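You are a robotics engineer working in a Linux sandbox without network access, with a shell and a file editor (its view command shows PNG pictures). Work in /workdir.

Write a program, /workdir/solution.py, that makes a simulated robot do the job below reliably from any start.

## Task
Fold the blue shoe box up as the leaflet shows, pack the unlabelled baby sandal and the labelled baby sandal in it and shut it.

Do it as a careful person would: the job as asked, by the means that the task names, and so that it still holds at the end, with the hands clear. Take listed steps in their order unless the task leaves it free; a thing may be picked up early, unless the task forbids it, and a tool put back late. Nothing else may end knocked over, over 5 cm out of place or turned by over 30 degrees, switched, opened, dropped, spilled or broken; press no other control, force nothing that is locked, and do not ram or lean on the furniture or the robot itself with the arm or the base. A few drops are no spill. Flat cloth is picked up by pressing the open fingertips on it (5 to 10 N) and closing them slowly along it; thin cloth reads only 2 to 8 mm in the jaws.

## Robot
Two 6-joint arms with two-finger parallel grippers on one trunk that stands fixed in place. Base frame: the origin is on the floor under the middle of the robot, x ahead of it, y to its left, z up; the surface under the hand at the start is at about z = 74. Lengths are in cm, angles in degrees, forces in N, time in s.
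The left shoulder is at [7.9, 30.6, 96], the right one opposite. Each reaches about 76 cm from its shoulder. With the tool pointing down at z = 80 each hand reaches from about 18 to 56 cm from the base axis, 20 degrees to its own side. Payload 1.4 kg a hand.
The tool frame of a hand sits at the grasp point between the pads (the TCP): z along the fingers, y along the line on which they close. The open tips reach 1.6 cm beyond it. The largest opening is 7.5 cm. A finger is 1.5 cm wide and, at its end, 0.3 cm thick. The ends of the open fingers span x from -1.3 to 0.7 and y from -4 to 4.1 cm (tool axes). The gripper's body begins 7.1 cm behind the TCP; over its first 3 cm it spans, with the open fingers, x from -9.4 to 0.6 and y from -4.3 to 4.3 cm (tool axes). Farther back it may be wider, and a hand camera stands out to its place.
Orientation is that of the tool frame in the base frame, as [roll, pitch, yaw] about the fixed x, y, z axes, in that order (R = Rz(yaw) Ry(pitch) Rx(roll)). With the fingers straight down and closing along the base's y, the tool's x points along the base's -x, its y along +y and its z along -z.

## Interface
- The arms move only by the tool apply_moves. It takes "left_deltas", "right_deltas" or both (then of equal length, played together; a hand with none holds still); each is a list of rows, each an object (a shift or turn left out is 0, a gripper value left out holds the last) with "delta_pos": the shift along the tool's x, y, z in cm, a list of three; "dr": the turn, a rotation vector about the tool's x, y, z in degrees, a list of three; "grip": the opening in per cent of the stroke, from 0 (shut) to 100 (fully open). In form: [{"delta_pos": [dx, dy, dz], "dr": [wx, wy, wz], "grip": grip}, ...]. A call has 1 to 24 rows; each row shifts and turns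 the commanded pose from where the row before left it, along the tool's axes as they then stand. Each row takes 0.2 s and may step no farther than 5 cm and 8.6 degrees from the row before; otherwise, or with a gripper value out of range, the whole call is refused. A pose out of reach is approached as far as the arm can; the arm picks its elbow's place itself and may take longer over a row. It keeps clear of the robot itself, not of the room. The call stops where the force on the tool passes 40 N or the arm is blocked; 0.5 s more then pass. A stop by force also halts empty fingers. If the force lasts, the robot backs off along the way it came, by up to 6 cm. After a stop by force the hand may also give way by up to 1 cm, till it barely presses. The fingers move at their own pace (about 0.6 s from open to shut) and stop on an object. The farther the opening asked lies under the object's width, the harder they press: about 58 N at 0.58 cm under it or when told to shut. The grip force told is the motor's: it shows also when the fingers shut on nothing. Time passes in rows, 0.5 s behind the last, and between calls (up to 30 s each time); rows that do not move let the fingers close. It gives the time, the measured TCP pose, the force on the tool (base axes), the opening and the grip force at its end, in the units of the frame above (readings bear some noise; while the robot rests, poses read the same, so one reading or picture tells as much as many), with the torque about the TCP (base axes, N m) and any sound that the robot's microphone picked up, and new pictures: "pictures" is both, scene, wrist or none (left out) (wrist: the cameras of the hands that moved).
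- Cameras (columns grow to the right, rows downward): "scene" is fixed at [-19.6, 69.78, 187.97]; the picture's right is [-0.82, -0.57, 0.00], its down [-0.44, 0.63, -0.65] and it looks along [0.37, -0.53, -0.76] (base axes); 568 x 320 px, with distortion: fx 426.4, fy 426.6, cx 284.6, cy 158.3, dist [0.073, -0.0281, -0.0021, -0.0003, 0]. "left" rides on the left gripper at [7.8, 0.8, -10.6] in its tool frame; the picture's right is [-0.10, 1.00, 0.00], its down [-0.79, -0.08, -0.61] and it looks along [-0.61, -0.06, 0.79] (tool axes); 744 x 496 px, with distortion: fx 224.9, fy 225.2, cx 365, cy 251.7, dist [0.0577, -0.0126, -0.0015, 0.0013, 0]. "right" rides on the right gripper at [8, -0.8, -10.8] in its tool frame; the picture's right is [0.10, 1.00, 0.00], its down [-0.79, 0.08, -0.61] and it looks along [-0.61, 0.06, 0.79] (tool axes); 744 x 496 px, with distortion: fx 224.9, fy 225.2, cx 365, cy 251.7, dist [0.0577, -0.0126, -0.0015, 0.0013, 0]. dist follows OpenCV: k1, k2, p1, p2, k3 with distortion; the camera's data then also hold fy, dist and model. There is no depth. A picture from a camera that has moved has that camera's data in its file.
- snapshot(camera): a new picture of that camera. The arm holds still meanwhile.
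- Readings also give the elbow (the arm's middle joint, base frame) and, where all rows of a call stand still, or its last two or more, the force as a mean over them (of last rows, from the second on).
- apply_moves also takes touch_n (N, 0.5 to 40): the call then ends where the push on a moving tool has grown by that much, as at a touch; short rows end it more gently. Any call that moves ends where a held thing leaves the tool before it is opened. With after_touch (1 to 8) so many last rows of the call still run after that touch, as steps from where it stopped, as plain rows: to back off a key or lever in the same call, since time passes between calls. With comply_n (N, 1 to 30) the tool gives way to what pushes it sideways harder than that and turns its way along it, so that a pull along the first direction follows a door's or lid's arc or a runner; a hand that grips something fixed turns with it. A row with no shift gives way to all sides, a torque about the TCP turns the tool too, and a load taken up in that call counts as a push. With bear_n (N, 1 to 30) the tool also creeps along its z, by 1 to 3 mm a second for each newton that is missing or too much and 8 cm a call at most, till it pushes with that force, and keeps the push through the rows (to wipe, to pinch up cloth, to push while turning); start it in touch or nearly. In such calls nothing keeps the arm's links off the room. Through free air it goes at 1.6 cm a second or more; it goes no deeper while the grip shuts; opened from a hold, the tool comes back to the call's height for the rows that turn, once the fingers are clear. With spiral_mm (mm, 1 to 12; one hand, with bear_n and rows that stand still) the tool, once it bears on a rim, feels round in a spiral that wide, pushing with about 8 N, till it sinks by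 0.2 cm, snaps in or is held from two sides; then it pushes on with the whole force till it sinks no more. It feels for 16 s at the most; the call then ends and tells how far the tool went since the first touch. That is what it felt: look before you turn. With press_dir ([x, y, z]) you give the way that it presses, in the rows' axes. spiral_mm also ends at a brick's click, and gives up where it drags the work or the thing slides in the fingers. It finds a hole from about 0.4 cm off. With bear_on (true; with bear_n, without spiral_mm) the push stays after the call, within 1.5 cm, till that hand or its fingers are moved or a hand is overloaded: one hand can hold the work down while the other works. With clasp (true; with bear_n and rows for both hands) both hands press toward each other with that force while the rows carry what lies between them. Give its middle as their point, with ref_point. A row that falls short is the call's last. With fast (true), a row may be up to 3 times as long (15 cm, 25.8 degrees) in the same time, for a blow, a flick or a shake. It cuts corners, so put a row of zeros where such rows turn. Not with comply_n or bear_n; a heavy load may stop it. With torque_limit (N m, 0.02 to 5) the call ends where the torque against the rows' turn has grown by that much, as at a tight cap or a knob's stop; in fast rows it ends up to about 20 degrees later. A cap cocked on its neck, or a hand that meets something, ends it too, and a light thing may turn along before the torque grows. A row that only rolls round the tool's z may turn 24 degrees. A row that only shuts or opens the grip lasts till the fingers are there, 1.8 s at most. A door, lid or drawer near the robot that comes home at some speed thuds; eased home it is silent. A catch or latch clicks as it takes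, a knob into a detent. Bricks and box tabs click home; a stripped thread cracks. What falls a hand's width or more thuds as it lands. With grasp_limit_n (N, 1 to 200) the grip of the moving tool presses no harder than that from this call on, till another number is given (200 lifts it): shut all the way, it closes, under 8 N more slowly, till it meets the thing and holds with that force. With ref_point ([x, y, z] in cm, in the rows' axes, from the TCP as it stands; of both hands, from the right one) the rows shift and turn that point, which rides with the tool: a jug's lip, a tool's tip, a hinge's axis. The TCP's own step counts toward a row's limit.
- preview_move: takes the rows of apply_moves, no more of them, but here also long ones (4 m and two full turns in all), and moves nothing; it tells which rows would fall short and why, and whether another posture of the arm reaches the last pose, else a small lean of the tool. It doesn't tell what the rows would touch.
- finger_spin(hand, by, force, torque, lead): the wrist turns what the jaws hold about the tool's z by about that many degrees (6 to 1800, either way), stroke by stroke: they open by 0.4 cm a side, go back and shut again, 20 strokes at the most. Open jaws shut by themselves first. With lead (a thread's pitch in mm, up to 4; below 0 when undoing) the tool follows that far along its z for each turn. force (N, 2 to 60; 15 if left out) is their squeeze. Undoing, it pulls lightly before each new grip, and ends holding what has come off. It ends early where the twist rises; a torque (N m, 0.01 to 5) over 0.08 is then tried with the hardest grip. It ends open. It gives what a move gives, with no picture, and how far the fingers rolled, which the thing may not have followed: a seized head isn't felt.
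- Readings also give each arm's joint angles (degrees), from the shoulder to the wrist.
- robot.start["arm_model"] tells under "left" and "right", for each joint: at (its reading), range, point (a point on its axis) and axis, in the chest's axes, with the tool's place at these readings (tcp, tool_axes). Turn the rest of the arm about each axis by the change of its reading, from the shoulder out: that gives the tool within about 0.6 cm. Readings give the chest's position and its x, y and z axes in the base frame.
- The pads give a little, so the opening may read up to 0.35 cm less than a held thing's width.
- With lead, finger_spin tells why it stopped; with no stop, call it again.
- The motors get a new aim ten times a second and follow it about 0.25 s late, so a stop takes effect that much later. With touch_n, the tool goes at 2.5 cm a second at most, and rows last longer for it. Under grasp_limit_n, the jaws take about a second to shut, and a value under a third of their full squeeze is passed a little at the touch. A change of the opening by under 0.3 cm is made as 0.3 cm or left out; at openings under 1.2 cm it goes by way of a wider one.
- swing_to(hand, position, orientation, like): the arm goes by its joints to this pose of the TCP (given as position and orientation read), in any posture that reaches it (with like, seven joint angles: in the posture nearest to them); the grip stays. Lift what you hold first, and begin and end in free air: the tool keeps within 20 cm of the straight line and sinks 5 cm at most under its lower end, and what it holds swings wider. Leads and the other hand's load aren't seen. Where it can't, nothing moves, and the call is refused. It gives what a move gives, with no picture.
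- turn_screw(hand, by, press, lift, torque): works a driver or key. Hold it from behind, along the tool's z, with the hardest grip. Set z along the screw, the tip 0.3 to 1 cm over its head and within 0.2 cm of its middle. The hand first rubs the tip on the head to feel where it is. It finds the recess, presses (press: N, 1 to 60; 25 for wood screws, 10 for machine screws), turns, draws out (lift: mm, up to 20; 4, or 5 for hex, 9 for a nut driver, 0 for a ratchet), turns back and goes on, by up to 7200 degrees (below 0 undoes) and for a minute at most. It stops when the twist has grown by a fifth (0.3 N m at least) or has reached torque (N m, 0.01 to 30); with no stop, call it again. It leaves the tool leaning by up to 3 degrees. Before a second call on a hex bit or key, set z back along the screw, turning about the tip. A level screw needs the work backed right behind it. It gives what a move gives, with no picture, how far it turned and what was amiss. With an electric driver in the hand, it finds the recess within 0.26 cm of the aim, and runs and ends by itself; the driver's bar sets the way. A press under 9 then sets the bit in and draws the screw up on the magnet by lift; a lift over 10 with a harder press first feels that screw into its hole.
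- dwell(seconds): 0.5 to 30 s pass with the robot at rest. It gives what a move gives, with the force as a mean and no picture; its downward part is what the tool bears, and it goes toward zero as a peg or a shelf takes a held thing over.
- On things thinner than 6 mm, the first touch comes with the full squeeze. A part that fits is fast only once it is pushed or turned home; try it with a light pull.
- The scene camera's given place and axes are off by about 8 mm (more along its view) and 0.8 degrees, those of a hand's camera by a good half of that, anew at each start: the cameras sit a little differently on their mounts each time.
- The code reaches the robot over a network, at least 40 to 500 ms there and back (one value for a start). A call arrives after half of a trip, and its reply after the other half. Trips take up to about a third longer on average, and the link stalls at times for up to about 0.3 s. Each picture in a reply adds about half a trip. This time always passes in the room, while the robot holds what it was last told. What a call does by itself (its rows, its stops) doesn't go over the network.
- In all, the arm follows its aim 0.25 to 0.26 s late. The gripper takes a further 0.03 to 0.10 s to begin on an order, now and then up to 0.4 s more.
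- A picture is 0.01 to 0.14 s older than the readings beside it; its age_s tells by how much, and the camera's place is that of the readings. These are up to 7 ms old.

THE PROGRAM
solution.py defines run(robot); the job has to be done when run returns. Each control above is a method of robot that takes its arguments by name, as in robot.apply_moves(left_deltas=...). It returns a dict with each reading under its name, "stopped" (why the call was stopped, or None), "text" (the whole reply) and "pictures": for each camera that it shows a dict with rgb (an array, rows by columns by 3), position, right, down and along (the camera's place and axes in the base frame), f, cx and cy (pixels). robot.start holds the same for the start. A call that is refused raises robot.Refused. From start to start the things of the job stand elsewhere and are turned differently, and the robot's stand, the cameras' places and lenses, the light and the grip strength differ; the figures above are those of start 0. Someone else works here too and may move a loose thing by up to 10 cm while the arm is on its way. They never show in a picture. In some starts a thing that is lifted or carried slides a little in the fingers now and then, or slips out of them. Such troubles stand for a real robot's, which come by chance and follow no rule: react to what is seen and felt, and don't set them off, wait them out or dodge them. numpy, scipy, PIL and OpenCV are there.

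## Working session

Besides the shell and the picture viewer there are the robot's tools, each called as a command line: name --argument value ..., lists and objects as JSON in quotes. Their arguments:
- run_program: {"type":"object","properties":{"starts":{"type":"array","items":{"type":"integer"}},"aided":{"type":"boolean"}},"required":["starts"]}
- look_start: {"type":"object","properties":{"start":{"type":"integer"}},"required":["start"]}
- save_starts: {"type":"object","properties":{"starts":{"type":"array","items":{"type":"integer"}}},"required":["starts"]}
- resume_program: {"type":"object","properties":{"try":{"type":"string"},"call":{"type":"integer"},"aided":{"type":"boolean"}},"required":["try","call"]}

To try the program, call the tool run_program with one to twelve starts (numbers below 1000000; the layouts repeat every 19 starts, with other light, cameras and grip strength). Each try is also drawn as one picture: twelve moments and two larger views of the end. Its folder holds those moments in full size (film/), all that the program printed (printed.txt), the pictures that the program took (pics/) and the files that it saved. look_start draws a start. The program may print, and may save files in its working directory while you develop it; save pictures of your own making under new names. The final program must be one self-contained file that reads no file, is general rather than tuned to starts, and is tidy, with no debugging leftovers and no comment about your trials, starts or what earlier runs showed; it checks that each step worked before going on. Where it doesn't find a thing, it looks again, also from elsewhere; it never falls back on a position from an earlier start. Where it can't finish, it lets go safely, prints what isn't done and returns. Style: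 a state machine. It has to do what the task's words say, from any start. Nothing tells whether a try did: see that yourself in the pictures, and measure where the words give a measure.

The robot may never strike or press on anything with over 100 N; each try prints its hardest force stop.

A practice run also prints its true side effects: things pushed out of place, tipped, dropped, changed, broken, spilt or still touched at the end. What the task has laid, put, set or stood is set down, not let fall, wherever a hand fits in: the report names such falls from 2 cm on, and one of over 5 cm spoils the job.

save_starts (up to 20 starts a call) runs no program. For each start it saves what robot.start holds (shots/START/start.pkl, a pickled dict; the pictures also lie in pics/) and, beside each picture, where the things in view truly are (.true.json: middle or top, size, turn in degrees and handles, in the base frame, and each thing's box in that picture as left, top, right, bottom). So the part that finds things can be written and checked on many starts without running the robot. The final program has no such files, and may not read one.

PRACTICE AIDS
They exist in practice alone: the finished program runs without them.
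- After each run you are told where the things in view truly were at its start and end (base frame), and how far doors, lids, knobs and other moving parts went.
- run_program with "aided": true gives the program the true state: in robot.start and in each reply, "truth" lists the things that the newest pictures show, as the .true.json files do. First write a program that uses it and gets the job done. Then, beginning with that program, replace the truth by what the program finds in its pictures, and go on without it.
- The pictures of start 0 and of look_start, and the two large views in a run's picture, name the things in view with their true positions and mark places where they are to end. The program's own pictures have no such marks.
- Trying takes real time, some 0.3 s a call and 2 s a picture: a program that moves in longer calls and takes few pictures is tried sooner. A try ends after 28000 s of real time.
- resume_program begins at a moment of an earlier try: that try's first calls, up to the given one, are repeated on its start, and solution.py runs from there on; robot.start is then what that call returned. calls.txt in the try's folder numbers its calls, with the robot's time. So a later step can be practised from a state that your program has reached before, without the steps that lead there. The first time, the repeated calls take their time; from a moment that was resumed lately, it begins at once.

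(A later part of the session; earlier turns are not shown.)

```bash
cd /workdir && f(){ sed -E 's/ (NS|FS|NBE|FBE|NFE|FFE|FW|IW|WT|NW|FWi)=-?[0-9]+//g; s/-0\.0\b/0/g' | cut -c1-210; }; echo 4; grep -E "scouted|sandal \[|down|lifted.*U" runs/085_start4/log.txt | head -12 | f;  sed -n '/CHECKPOINT pack/,$p' runs/085_start4/log.txt | f | head -32; echo 5;  sed -n '/CHECKPOINT back/,$p' runs/085_start5/log.txt | f | head -70
```

```text
4
## scouted [(array([47.9, 25.7, 74. ]), 135), (array([49.3, 24.7, 74. ]), 128)] 56.0 l (54.1 40.0 21.0) lag (-0.1 0.0 0) w 7.51 (39.3 -14.2 29.0 0.0) U(49.2 23.1 2.6 -45.0 0.0) L(56.4 -47.2 2.6 75.0 0.0)
## sandal [48.2 25.3 74. ] 134 a77 58.6 l (47.9 25.6 11.9) lag (0.1 0.0 0.6) w 7.51 (39.3 -14.2 29.0 0.0) U(49.2 23.1 2.6 -45.0 0.0) L(56.4 -47.2 2.6 75.0 0.0)
## lifted 66.0 l (48.0 25.4 4.3) lag (0.2 -0.1 0.7) w 4.43 (39.3 -14.2 29.0 0.0) U(49.3 23.4 5.1 -45.0 0.0) L(56.4 -47.2 2.6 75.0 0.0)
## down 70.3 l (38.1 34.0 1.7) lag (-0.1 0.1 -0.3) w 4.43 (39.3 -14.2 29.0 0.0) U(39.9 32.5 2.6 1.0 0.0) L(56.4 -47.2 2.6 75.0 0.0)
## scouted [(array([37.8, 34.6, 74. ]), -1)] 78.0 l (54.2 40.0 20.8) lag (-0.2 0.1 0.2) w 7.51 (39.3 -14.2 29.0 0.0) U(39.6 32.5 2.6 0.0 0.0) L(56.4 -47.2 2.6 75.0 0.0)
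## scouted [(array([ 58.1, -45.7,  74. ]), 73), (array([ 58.1, -45.6,  74. ]), 70)] 85.0 r (54.2 -40.1 21.3) lag (-0.1 0.2 -0.3) w 7.51 (39.3 -14.2 29.0 0.0) U(39.6 32.5 2.6 0.0 0.0) L(56.4 -47.2 2.6 75.0 0.0)
## sandal [37.8 34.5 74. ] -1 a77 820.6 l (37.3 35.0 13.4) lag (0.6 -0.3 -0.9) w 7.45 (38.6 -9.9 -33.0 0.0) U(39.6 32.5 2.6 0.0 0.0) L(56.4 -47.2 2.6 75.0 0.0)
## lifted 829.4 l (37.1 35.2 10.9) lag (1.0 -0.2 -0.4) w 3.73 (38.6 -9.9 -33.0 0.0) U(39.6 33.5 10.7 -1.0 8.0) L(56.4 -47.2 2.6 75.0 0.0)
## down 841.8 l (44.8 -9.9 6.9) lag (-0.7 0.5 -5.8) w 3.92 (46.6 -18.0 -13.0 0.0) U(44.7 -11.8 5.9 -24.0 38.0) L(56.4 -47.2 2.6 75.0 0.0)
## TROUBLE PACK: a sandal meets something on its way down 844.1 (46.1 -17.5 -14.0 1.0) FL=68 L=3 BW=26
   at set_down:1535 < stow:1597 < pack:1810 < work:1867
## down 851.6 l (35.1 35.0 6.0) lag (2.7 0.3 -4.5) w 3.67 (46.1 -17.4 -14.0 0.0) U(37.1 33.3 5.4 -5.0 35.0) L(56.4 -47.2 2.6 75.0 0.0)
CHECKPOINT pack15 807.0 
look 46 r 810.9 246/6 e0.8   | dA FL=4 box (38.9 -9.4 -30.1) err (0.3 0.5 2.9)
## contents [] 810.9 r (39.0 -8.9 15.0) lag (0.0 0 0.0) w 7.51 (38.6 -9.9 -33.0 0.0) U(39.6 32.5 2.6 0.0 0.0) L(56.4 -47.2 2.6 75.0 0.0)
## sandal [37.8 34.5 74. ] -1 a77 820.6 l (37.3 35.0 13.4) lag (0.6 -0.3 -0.9) w 7.45 (38.6 -9.9 -33.0 0.0) U(39.6 32.5 2.6 0.0 0.0) L(56.4 -47.2 2.6 75.0 0.0)
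## around 824.0 l (37.1 35.2 3.2) lag (1.0 -0.3 -1.4) w 7.45 (38.6 -9.9 -33.0 0.0) U(39.6 32.5 2.6 0.0 0.0) L(56.4 -47.2 2.6 75.0 0.0)
## lifted 829.4 l (37.1 35.2 10.9) lag (1.0 -0.2 -0.4) w 3.73 (38.6 -9.9 -33.0 0.0) U(39.6 33.5 10.7 -1.0 8.0) L(56.4 -47.2 2.6 75.0 0.0)
look 50 l 838.4 281/11 e0.7   | dA FL=4 box (43.5 -13.5 -18.3) err (0.8 1.2 1.7)
## down 841.8 l (44.8 -9.9 6.9) lag (-0.7 0.5 -5.8) w 3.92 (46.6 -18.0 -13.0 0.0) U(44.7 -11.8 5.9 -24.0 38.0) L(56.4 -47.2 2.6 75.0 0.0)
## TROUBLE PACK: a sandal meets something on its way down 844.1 (46.1 -17.5 -14.0 1.0) FL=68 L=3 BW=26
   at set_down:1535 < stow:1597 < pack:1810 < work:1867
## down 851.6 l (35.1 35.0 6.0) lag (2.7 0.3 -4.5) w 3.67 (46.1 -17.4 -14.0 0.0) U(37.1 33.3 5.4 -5.0 35.0) L(56.4 -47.2 2.6 75.0 0.0)
CHECKPOINT pack16 862.8 lost
look 51 r 865.8 421/42 e0.6  1.60(48.0 -16.0 -12.0) 1.54(48.0 -16.0 -18.0) | dA FL=5 box (47.2 -16.4 -11.8) err (1.1 1.0 2.2)
look 52 r 874.3 261/1 e0.8   | dA FL=12 box (47.0 -16.6 -11.5) err (0.9 0.8 2.5)
## contents [] 874.3 r (47.0 -16.4 15.2) lag (0.2 0.1 -0.2) w 7.51 (46.1 -17.4 -14.0 0.0) U(34.8 27.9 2.6 -23.0 0.0) L(56.4 -47.2 2.6 75.0 0.0)
## sandal [33.4 29.8 74. ] 156 a78 885.0 l (34.3 29.3 12.4) lag (-0.1 0.1 0.1) w 7.51 (46.1 -17.4 -14.0 0.0) U(34.8 27.9 2.6 -23.0 0.0) L(56.4 -47.2 2.6 75.0 0.0)
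## around 888.3 l (33.5 29.8 2.0) lag (-0.1 0 -0.2) w 7.51 (46.1 -17.4 -14.0 0.0) U(34.8 27.9 2.6 -23.0 0.0) L(56.4 -47.2 2.6 75.0 0.0)
## lifted 893.0 l (33.2 29.8 10.2) lag (0.2 0.0 0.2) w 4.43 (46.1 -17.4 -14.0 0.0) U(34.7 28.5 10.7 -20.0 0.0) L(56.4 -47.2 2.6 75.0 0.0)
look 56 l 901.9 315/12 e0.6   | dA FL=12 BW=-5 box (52.7 -20.0 4.8) err (1.2 1.6 2.8)
## down 905.5 l (54.2 -18.3 6.4) lag (-2.3 3.2 -6.1) w 4.35 (57.2 -24.9 14.0 16.0) U(53.2 -19.8 6.6 -9.0 42.0) L(56.4 -47.2 2.6 75.0 0.0)
## TROUBLE PACK: a sandal meets something on its way down 907.8 (55.1 -23.1 10.0 0.0) FL=61 L=2 BW=16
   at set_down:1535 < stow:1597 < pack:1810 < work:1867
## down 914.8 l (31.7 30.4 2.1) lag (1.6 -0.8 -0.6) w 4.32 (55.1 -23.1 10.0 0.0) U(33.4 29.1 3.1 -24.0 10.0) L(56.4 -47.2 2.6 75.0 0.0)
CHECKPOINT pack17 926.6 lost
look 57 r 929.4 410/47 e0.7  1.82(56.0 -22.0 12.0) 1.75(56.0 -22.0 6.0) | dA FL=6 box (56.1 -21.5 12.3) err (1.0 1.6 2.3)
look 58 r 938.6 244/2 e0.8   | dA FL=12 box (56.6 -21.7 12.8) err (1.5 1.4 2.8)
## contents [] 938.6 r (56.0 -21.7 15.3) lag (0.1 0.2 -0.3) w 7.51 (55.1 -23.1 10.0 0.0) U(33.2 28.7 2.6 -23.0 0.0) L(56.4 -47.2 2.6 75.0 0.0)
## sandal [31.8 30.5 74. ] 154 a78 950.0 l (33.7 29.3 12.0) lag (0 0.0 0.4) w 7.51 (55.1 -23.1 10.0 0.0) U(33.2 28.7 2.6 -23.0 0.0) L(56.4 -47.2 2.6 75.0 0.0)
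## sandal [31.8 30.7 74. ] 157 a78 951.7 l (31.8 30.4 12.2) lag (0 0.1 0.3) w 7.51 (55.1 -23.1 10.0 0.0) U(33.2 28.7 2.6 -23.0 0.0) L(56.4 -47.2 2.6 75.0 0.0)
## around 955.0 l (31.8 30.4 2.5) lag (0.1 0.2 -0.7) w 7.51 (55.1 -23.1 10.0 0.0) U(33.1 28.4 2.8 -23.0 7.0) L(56.4 -47.2 2.6 75.0 0.0)
## lifted 959.1 l (31.5 30.4 10.2) lag (0.3 0.2 0.3) w 4.43 (55.1 -23.1 10.0 0.0) U(33.3 29.8 10.3 -22.0 1.0) L(56.4 -47.2 2.6 75.0 0.0)
look 63 l 968.8 199/59 e0.9   | dA FL=12 BW=-4 box (59.7 -21.7 25.5) err (-1.0 6.7 1.5)
5
CHECKPOINT back12 637.8 
look 41 r 640.0 348/24 e0.7   | dA box (38.9 -12.3 2.2) err (-0.7 -0.4 -0.8)
## turned 646.1 r (0.2 -10.2 3.3) lag (-0.7 -0.8 -1.6) w 0.7 (40.3 -12.9 -5.0 19.0)
## turned 653.5 r (0.1 -8.9 3.5) lag (-0.4 -0.2 -1.5) w 0.7 (40.3 -12.3 -5.0 1.0) L=8
## pinched 655.1 l (-2.8 34.0 11.8) lag (0.3 -0.5 -0.2) w 0.15 (40.3 -12.3 -5.0 1.0) L=11
## back up 668.9 l (-2.6 7.6 26.7) lag (0.1 -0.8 0.3) w 0.15 (40.3 -12.3 -5.0 0.0) FL=-12 L=44
look 42 l 676.7 336/19 e0.8  BW=22 | dA L=-10 box (40.2 -12.5 -6.4) err (-0.1 -0.2 -1.4)
CHECKPOINT wings13 676.7 
## turned 682.6 r (0.1 -9.7 3.4) lag (-0.3 -0.3 -2.0) w 0.7 (42.3 -16.9 23.0 13.0) BW=21 L=13
look 43 l 685.0 319/38 e0.8   | dA box (41.5 -17.3 22.5) err (-0.8 -0.4 -0.5)
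## pinched 689.2 l (11.9 22.7 18.2) lag (0.3 -0.1 -0.1) w 0.15 (42.3 -16.9 24.0 13.0) BW=21 L=19
## bent 706.4 l (5.3 21.2 19.3) lag (-0.4 -0.3 0.2) w 0.15 (42.2 -17.0 24.0 13.0) FL=-2 BW=21 L=23
look 44 l 719.5 329/44 e0.8   | dA box (42.3 -17.4 24.4) err (0.1 -0.4 0.4)
## pinched 723.8 l (-12.4 21.8 18.8) lag (0.2 -0.1 0.2) w 0.15 (42.2 -17.0 24.0 13.0) BW=20 L=22
## bent 740.8 l (-4.8 20.0 19.7) lag (-0.1 -0.1 0.5) w 0.15 (42.1 -17.0 25.0 13.0) BW=18 L=24
## turned 752.2 r (0.5 -8.9 3.5) lag (-0.7 -0.4 -1.3) w 0.7 (40.5 -12.5 -18.0 0.0) BW=19 L=18
look 45 l 754.4 352/14 e0.6  | dA BW=5 box (40.2 -12.7 -19.3) err (-0.3 -0.2 -1.3)
CHECKPOINT flap14 754.4 
## turned 757.4 r (0.5 -8.8 3.5) lag (-0.7 -0.5 -1.3) w 0.7 (40.6 -12.4 -19.0 0.0) BW=19 L=18
look 46 l 761.8 323/54 e0.7   | dA box (40.6 -13.4 -18.8) err (0 -1.0 0.2)
## pinched 765.5 l (-2.8 31.9 14.4) lag (0.3 -0.2 -0.1) w 0.15 (40.6 -12.4 -19.0 0.0) BW=19 L=18
## TROUBLE FLAP: the left hand cannot reach its goal 765.5 (40.6 -12.4 -19.0 0.0) BW=19 L=18
   at order:249 < follow:301 < bend:1267 < swing_by:1288 < flap:1787
## turned 772.8 r (0.4 -8.8 3.5) lag (-0.6 -0.5 -1.3) w 0.7 (40.6 -12.4 -19.0 0.0) BW=20 L=18
CHECKPOINT flap15 777.6 lost
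look 47 r 780.9 297/26 e0.7  1.30(42.0 -12.0 -24.0) 1.30(42.0 -14.0 -18.0) 0.51(38.0 -12.0 72.0) | dA box (40.4 -13.1 -20.0) err (-0.2 -0.7 -1.0)
look 48 r 789.3 350/26 e0.7   | dA box (39.7 -12.6 -19.7) err (-0.9 -0.2 -0.7)
## turned 794.7 r (0.3 -8.8 3.5) lag (-0.5 -0.5 -1.4) w 0.7 (40.6 -12.4 -19.0 0.0) BW=19 L=18
look 49 l 798.5 320/51 e1.0   | dA BW=5 L=-7 box (40.5 -13.8 -19.7) err (0.0 -1.4 -0.7)
## pinched 802.2 l (-2.5 30.8 15.8) lag (0 -0.3 0.4) w 0.15 (40.5 -12.4 -19.0 0.0) BW=19 L=18
## bent 812.7 l (-2.5 23.1 17.9) lag (0.0 -0.2 -0.6) w 0.15 (40.5 -12.4 -19.0 0.0) FL=113 BW=19 L=34
look 50 l 819.2 377/19 e0.6  FL=67 | dA BW=5 box (40.4 -12.6 -19.9) err (-0.1 -0.2 -0.9)
## turned 824.5 r (0.6 -8.7 3.6) lag (-0.7 -0.8 -1.4) w 0.7 (40.2 -9.1 -29.0 0.0) FL=64 BW=20 L=18
CHECKPOINT pack16 827.1 
look 51 r 831.0 263/1 e0.8   | dA box (39.7 -9.7 -29.8) err (-0.5 -0.7 -0.8)
## contents [] 831.0 r (39.1 -9.1 15.3) lag (-0.2 0.1 -0.1) w 7.5 (40.2 -9.0 -29.0 0.0) U(38.4 34.3 2.6 2.0 0.0) L(41.7 -51.7 2.6 3.0 0.0)
## sandal [37.9 34.5 74.2] -2 a77 841.0 l (37.6 34.2 12.6) lag (0.0 0.2 0.1) w 7.45 (40.2 -9.0 -29.0 0.0) U(38.4 34.3 2.6 2.0 0.0) L(41.7 -51.7 2.6 3.0 0.0)
## around 844.2 l (38.0 34.4 2.1) lag (-0.2 0.1 -0.1) w 7.45 (40.2 -9.0 -29.0 0.0) U(38.4 34.3 2.6 2.0 0.0) L(41.7 -51.7 2.6 3.0 0.0)
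## lifted 848.8 l (37.7 34.3 10.1) lag (0.0 0.2 0.5) w 4.5 (40.2 -9.0 -29.0 0.0) U(38.3 34.7 10.7 2.0 0.0) L(41.7 -51.7 2.6 3.0 0.0)
look 55 l 857.7 285/31 e0.8   | dA box (40.1 -9.3 -30.0) err (-0.1 -0.3 -1.0)
## down 861.2 l (42.1 -6.3 2.6) lag (-0.5 0.4 -1.2) w 4.45 (40.2 -9.0 -29.0 0.0) U(42.7 -6.1 2.9 -27.0 1.0) L(41.7 -51.7 2.6 3.0 0.0)
look 56 r 871.9 251/11 e0.8   | dA box (39.9 -9.9 -30.2) err (-0.3 -0.9 -1.2)
## contents [('(-0.1 5.1 0.0)', 182, 89)] 871.9 r (40.1 -8.7 15.7) lag (0.3 -0.5 -0.5) w 7.5 (40.2 -9.0 -29.0 0.0) U(42.4 -5.7 2.9 -30.0 0.0) L(41.7 -51.7 2.6 3.0 0.0)
## sandal [ 40.  -51.6  74.2] 181 a71 880.8 r (40.4 -51.8 12.5) lag (-0.2 0.0 0.2) w 7.5 (40.2 -9.0 -29.0 0.0) U(42.4 -5.7 2.9 -30.0 0.0) L(41.7 -51.7 2.6 3.0 0.0)
## around 884.2 r (40.0 -51.7 2.3) lag (-0.1 0.0 -0.3) w 7.5 (40.2 -9.0 -29.0 0.0) U(42.4 -5.7 2.9 -30.0 0.0) L(41.7 -51.7 2.6 3.0 0.0)
## lifted 887.6 r (40.0 -51.7 10.2) lag (0 0.1 0.5) w 4.43 (40.2 -9.0 -29.0 0.0) U(42.4 -5.7 2.9 -30.0 0.0) L(41.7 -51.5 10.5 3.0 1.0)
look 60 r 891.4 220/22 e0.5   | dA box (39.4 -9.4 -30.1) err (-0.8 -0.4 -1.1)
## down 894.7 r (37.9 -12.0 2.8) lag (-0.1 -0.3 -1.1) w 4.41 (40.2 -9.0 -29.0 0.0) U(42.4 -5.7 2.9 -30.0 0.0) L(38.5 -11.7 3.0 -27.0 3.0)
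look 61 r 903.9 264/1 e0.8   | dA box (39.8 -9.7 -30.0) err (-0.4 -0.7 -1.0)
## contents [('(1.6 0.3 0.0)', 77, 199)] 903.9 r (39.3 -9.5 15.2) lag (0.0 0.1 -0.1) w 7.5 (40.2 -9.0 -29.0 0.0) U(42.4 -5.7 2.9 -30.0 0.0) L(38.4 -11.9 2.9 -28.0 0.0)
CHECKPOINT shut17 903.9 
look 62 l 906.8 404/13 e0.8  BW=19 L=18 | dA box (39.9 -9.2 -30.5) err (-0.3 -0.2 -1.5)
look 63 r 912.6 192/21 e1.1   | dA box (39.6 -9.6 -30.2) err (-0.6 -0.6 -1.2)
## half 922.9 l (-4.0 3.1 19.0) lag (0 -1.6 -2.6) w 0.0 (39.8 -9.5 -28.0 0.0) FL=64 BW=72 L=49
## lowered 926.4 l (-3.9 0.7 14.8) lag (-0.1 -0.2 -1.1) w 0.0 (38.2 -13.5 -21.0 0.0) FL=63 BW=75 L=49
look 64 r 926.4 135/39 e0.9   | dA BW=15 box (37.4 -13.8 -22.2) err (-0.8 -0.3 -1.2)
## TROUBLE SHUT: the lid is not under the fingers 926.4 (38.2 -13.5 -21.0 0.0) FL=63 BW=75 L=49
   at require:23 < tuck_flap:1436 < shut:1824 < work:1867
CHECKPOINT shut18 938.3 lost
look 65 r 942.1 129/54 e1.0  0.58(42.0 -6.0 -18.0) 0.58(38.0 -14.0 54.0) | dA BW=16 L=29 box (36.7 -15.3 70.5) err (-0.9 -0.6 88.5)
## TROUBLE SHUT: the left hand cannot reach its goal 946.5 (37.6 -14.7 -18.0 0.0) FL=63 BW=25 L=21
   at order:249 < travel:322 < hover:1070 < look_at_lid:1385 < shut:1819
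HALT 946.5 FL=63 BW=25 L=21
```

```bash
cd /workdir && grep -H "## back up" runs/0[67]*/log.txt runs/08*/log.txt | sed -E 's/ (NS|FS|NFE|FFE|FW|IW|WT|NW|FWi)=-?[0-9]+//g; s/runs.//; s/.log.txt:## back up//' | cut -c1-150; grep -E "## (half|lowered)" runs/085_start5/log.txt | tail -2| cut -c1-220; grep -A8 "CHECKPOINT back" runs/085_start5/log.txt | cut -c1-220; cat sv.py | head -30; sed -n 1,176p s/c_model.py | grep -n "" | sed -n 1,110p
```

```text
071_start15 676.2 l (-2.7 7.4 26.8) lag (0.2 -0.6 0.2) w 0.16 (39.7 -12.8 -7.0 0.0) FL=-9 L=24 BW=78 FBE=88 NBE=89
072_start6 713.2 l (-2.6 7.0 26.9) lag (0.1 -0.2 0.0) w 0.15 (39.4 -12.9 -9.0 0.0) FL=-6 L=8 NBE=87 BW=90 FBE=90
073_start0 746.9 l (-2.9 7.0 27.1) lag (0.4 -0.2 -0.1) w 0.15 (39.6 -11.9 -5.0 0.0) FL=-7 L=11 FBE=88 BW=88 NBE=90
077_start6 798.2 l (-2.5 7.0 26.8) lag (0.0 -0.2 0.2) w 0.15 (39.2 -12.8 -8.0 0.0) FL=-6 L=9 NBE=87 BW=90 FBE=90
077_start8 620.9 l (-2.7 7.2 26.9) lag (0.2 -0.4 0.1) w 0.14 (39.7 -11.4 -4.0 1.0) FL=-7 L=7 NBE=88 BW=89 FBE=90
085_start1 657.5 l (-2.7 6.9 26.8) lag (0.2 -0.1 0.1) w 0.16 (39.7 -12.3 -7.0 0.0) NBE=90 BW=89 FL=-7 L=11 FBE=86
085_start3 757.9 l (-2.6 7.0 27.2) lag (0.1 -0.2 -0.2) w 0.17 (39.9 -12.1 -6.0 0.0) NBE=90 BW=89 FL=-7 L=10 FBE=90
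085_start4 683.2 l (-2.7 7.0 26.8) lag (0.2 -0.1 0.2) w 0.16 (38.9 -13.2 -9.0 0.0) FL=-8 L=16 FBE=89 NBE=86 BW=85
085_start5 668.9 l (-2.6 7.6 26.7) lag (0.1 -0.8 0.3) w 0.15 (40.3 -12.3 -5.0 0.0) NBE=88 FL=-12 L=44 FBE=89
## half 922.9 l (-4.0 3.1 19.0) lag (-0.0 -1.6 -2.6) w 0.0 (39.8 -9.5 -28.0 0.0) NFE=90 NS=89 FW=90 WT=78 NBE=91 IW=102 FL=64 BW=72 FFE=90 NW=86 L=49 FWi=87 FBE=91 FS=89
## lowered 926.4 l (-3.9 0.7 14.8) lag (-0.1 -0.2 -1.1) w 0.0 (38.2 -13.5 -21.0 0.0) NFE=90 NS=89 FW=90 WT=78 NBE=89 IW=102 FL=63 BW=75 FFE=90 NW=86 L=49 FWi=87 FBE=90 FS=89
CHECKPOINT back12 637.8 
look 41 r 640.0 348/24 e0.7   | dA WT=8 NBE=7 IW=-7 box (38.9 -12.3 2.2) err (-0.7 -0.4 -0.8)
## turned 646.1 r (0.2 -10.2 3.3) lag (-0.7 -0.8 -1.6) w 0.7 (40.3 -12.9 -5.0 19.0) NFE=90 NS=89 FW=90 WT=82 NBE=85 IW=98 FFE=90 FBE=89 FS=89
## turned 653.5 r (0.1 -8.9 3.5) lag (-0.4 -0.2 -1.5) w 0.7 (40.3 -12.3 -5.0 1.0) NFE=90 NS=89 FW=90 WT=82 NBE=85 IW=98 FFE=90 L=8 FBE=89 FS=89
## pinched 655.1 l (-2.8 34.0 11.8) lag (0.3 -0.5 -0.2) w 0.15 (40.3 -12.3 -5.0 1.0) NFE=90 NS=89 FW=90 WT=82 NBE=85 IW=98 FFE=90 L=11 FBE=89 FS=89
## back up 668.9 l (-2.6 7.6 26.7) lag (0.1 -0.8 0.3) w 0.15 (40.3 -12.3 -5.0 0.0) NFE=90 NS=89 FW=90 WT=81 NBE=88 IW=99 FL=-12 FFE=90 L=44 FBE=89 FS=89
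look 42 l 676.7 336/19 e0.8  BW=22 | dA WT=9 NBE=5 IW=-9 L=-10 FBE=4 box (40.2 -12.5 -6.4) err (-0.1 -0.2 -1.4)
CHECKPOINT wings13 676.7 
## turned 682.6 r (0.1 -9.7 3.4) lag (-0.3 -0.3 -2.0) w 0.7 (42.3 -16.9 23.0 13.0) NFE=90 NS=89 FW=90 WT=81 NBE=87 IW=99 BW=21 FFE=90 L=13 FBE=89 FS=89
import sys
exec(open('/workdir/vz.py').read())
# sv.py run k1,k2 : draws the fit of dumped views, begun from the true angles (t) or the believed ones
T=[]
for k in sys.argv[2].split(','):
    d=get(sys.argv[1],int(k.rstrip('t'))); v=View(d['rgb'],d['camera']); A={**d['B'].angles,**(d['angles'] if k.endswith('t') else {})}
    f=look(v,d['B'],A,{}); print(k,d['where'],f.count,f.wrong,fang(f.angles),'| true',fang(d['angles'])); T.append(drawfit(v,f.camera,f.angles))
montage(T,min(len(T),2))
1:
2:# ---------------------------------------------------------------- cameras
3:
4:class Camera:
5:    def __init__(self, p, R, lens, size):
6:        self.p, self.R, self.lens, self.size = p, R, lens, size
7:
8:    @classmethod
9:    def of(cls, shot):
10:        lens = vec(shot['f'], shot['fy'], shot['cx'], shot['cy'], *shot['dist'])
11:        R = np.column_stack([shot['right'], shot['down'], shot['along']])
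12:        return cls(vec(*shot['position']), R, lens, shot['rgb'].shape[1::-1])
13:
14:    def mirrored(self):
15:        lens = self.lens.copy()
16:        lens[2], lens[7] = self.size[0] - 1 - lens[2], -lens[7]
17:        return Camera(FLIP @ self.p, FLIP @ self.R * vec(-1, 1, 1), lens, self.size)
18:
19:    def moved(self, change):
20:        return Camera(self.p + change[:3], from_rotvec(change[3:6]) @ self.R, self.lens, self.size)
21:
22:    def on(self, p, R):
23:        """This camera, carried by a frame with the pose p, R."""
24:        return Camera(p + R @ self.p, R @ self.R, self.lens, self.size)
25:
26:    def within(self, p, R):
27:        """This camera, expressed in a frame with the pose p, R."""
28:        return self.on(-R.T @ p, R.T)
29:
30:    def project(self, points):
31:        fx, fy, cx, cy, k1, k2, p1, p2, k3 = self.lens
32:        local = (points - self.p) @ self.R
33:        x, y = np.moveaxis(local[..., :2] / np.maximum(local[..., 2:], 1e-3), -1, 0)
34:        r2 = np.minimum(x * x + y * y, 4.5)
35:        gain = 1 + r2 * (k1 + r2 * (k2 + r2 * k3))
36:        return np.stack([(x * gain + 2 * p1 * x * y + p2 * (r2 + 2 * x * x)) * fx + cx,
37:                         (y * gain + 2 * p2 * x * y + p1 * (r2 + 2 * y * y)) * fy + cy], -1)
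38:
39:    def rays(self, pixels):
40:        fx, fy, cx, cy = self.lens[:4]
41:        matrix = np.array([[fx, 0, cx], [0, fy, cy], [0, 0, 1]])
42:        flat = cv2.undistortPointsIter(np.asarray(pixels, float).reshape(-1, 1, 2), matrix,
43:                                       self.lens[4:], None, None, (3, 30, 1e-7)).reshape(-1, 2)
44:        return np.column_stack([flat, np.ones(len(flat))]) @ self.R.T
45:
46:
47:# ---------------------------------------------------------------- the box
48:
49:CARD = 0.17
50:
51:
52:def both_halves(*corners):
53:    return list(corners) + [(-x, y) for x, y in corners[::-1]]
54:
55:
56:def make_panels():
57:    """Name: (parent, outward direction, corners) on the flat blank; the hinge is at corner 0.
58:
59:    The base's hinge is the edge on which the tray tips forward.
60:    """
61:    panels = {
62:        'base': (None, (0, 1), both_halves((8.62, -9.05), (8.62, 9.06))),
63:        'front wall': ('base', (0, -1), both_halves((8.6, -9.05), (8.6, -15.7))),
64:        'wall top': ('front wall', (0, -1), both_halves((8.35, -15.7), (8.35, -16.3))),
65:        'inner wall': ('wall top', (0, -1), both_halves((8.35, -16.3), (8.0, -22.8))),
66:        'back wall': ('base', (0, 1), both_halves((8.6, 9.06), (8.6, 15.72))),
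67:        'lid': ('back wall', (0, 1), both_halves((8.23, 15.72), (8.23, 32.98))),
68:        'flap': ('lid', (0, 1), both_halves((7.9, 32.98), (6.7, 38.9)))}
69:    side = [(8.62, -8.73), (15.3, -8.73), (15.3, 8.73), (8.62, 8.73)]
70:    ear = [(8.9, 8.76), (15.2, 8.76), (15.2, 12.95), (14.35, 14.76), (8.9, 14.76)]
71:    wing = [(8.23, 16.15), (9.4, 16.45), (10.6, 17.3), (11.8, 18.6), (13.0, 20.4), (14.2, 22.7),
72:            (14.2, 30.2), (8.23, 32.6)]
73:    for name, sx in (('near', -1), ('far', 1)):
74:        panels[name + ' side'] = ('base', (sx, 0), [(sx * x, y) for x, y in side])
75:        panels[name + ' wing'] = ('lid', (sx, 0), [(sx * x, y) for x, y in wing])
76:        for end, sy in (('front', -1), ('back', 1)):
77:            panels['%s %s ear' % (name, end)] = (name + ' side', (0, sy),
78:                                                 [(sx * x, sy * y) for x, y in ear])
79:    return panels
80:
81:
82:class Panel:
83:    def __init__(self, parent, out, corners):
84:        self.parent = parent
85:        self.corners = np.column_stack([corners, np.zeros(len(corners))])
86:        self.hinge = self.corners[0]
87:        self.axis = np.cross(vec(*out, 0), UP)
88:        sides = np.roll(self.corners, -1, 0) - self.corners
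89:        lengths = np.linalg.norm(sides, axis=1)
90:        normals = np.cross(sides / lengths[:, None], UP)
91:        self.normals = normals * np.sign(normals[0] @ (self.hinge - self.corners.mean(0)))
92:        self.limits = (self.normals * self.corners).sum(1)
93:        marks = [(corner + side * part, normal)
94:                 for corner, side, normal, length in zip(self.corners, sides, self.normals, lengths)
95:                 if length > 1.1 for part in sweep(0.4, length - 0.4, 0.6) / length]
96:        self.rim, self.rim_normals = map(np.array, zip(*marks))
97:        spots = np.mgrid[-15:16:2, -22:39:2, 0:1].reshape(3, -1).T
98:        self.spots = spots[self.covers(spots)]
99:
100:    def covers(self, points):
101:        return (points @ self.normals.T <= self.limits).all(1)
102:
103:    def distances(self, frame, origin, rays):
104:        """How many ray lengths from the origin each ray meets this panel, if at all."""
105:        p, R = frame
106:        origin, rays = R.T @ (origin - p), rays @ R
107:        far = -origin[2] / (rays[:, 2] + 1e-12)
108:        return np.where(self.covers(origin + rays * far[:, None]) & (far > 0), far, np.inf)
109:
110:
```

```bash
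cd /workdir && python3 sv.py 085_start5 42,62,63,64 && echo ok
```

```text
42 look:996<look_at_lid:1386<back:1761 336 19 FW=91 WT=97 IW=99 BW=23 L=12 NS=88 NFE=88 NBE=88 FS=91 FFE=93 FBE=93 | true NFE=90 NS=89 FW=90 WT=81 NBE=87 IW=99 BW=21 FFE=90 L=13 FBE=89 FS=89
62 look:996<look_at_lid:1386<shut:1819 404 13 FW=91 WT=90 IW=95 BW=19 L=19 FL=70 NS=89 NW=86 NFE=87 NBE=92 FS=92 FWi=91 FFE=83 FBE=88 | true NFE=90 NS=89 FW=90 WT=78 NBE=87 IW=101 FL=64 BW=20 FFE=90 NW=86 L=18 FWi=87 FBE=89 FS=89
63 look:996<shut:1822 192 21 FW=91 WT=91 IW=91 BW=19 L=18 FL=67 NS=93 NW=86 NFE=86 NBE=93 FS=92 FWi=93 FFE=86 FBE=95 | true NFE=90 NS=89 FW=90 WT=78 NBE=87 IW=101 FL=64 BW=20 FFE=90 NW=86 L=18 FWi=87 FBE=89 FS=89
64 look:996<tuck_flap:1432<shut:1824 76 99 FW=90 WT=90 IW=90 BW=82 L=46 FL=66 NS=89 NW=91 NFE=90 NBE=92 FS=93 FWi=97 FFE=90 FBE=93 | true NFE=90 NS=89 FW=90 WT=78 NBE=89 IW=102 FL=63 BW=75 FFE=90 NW=86 L=49 FWi=87 FBE=91 FS=89
ok
```

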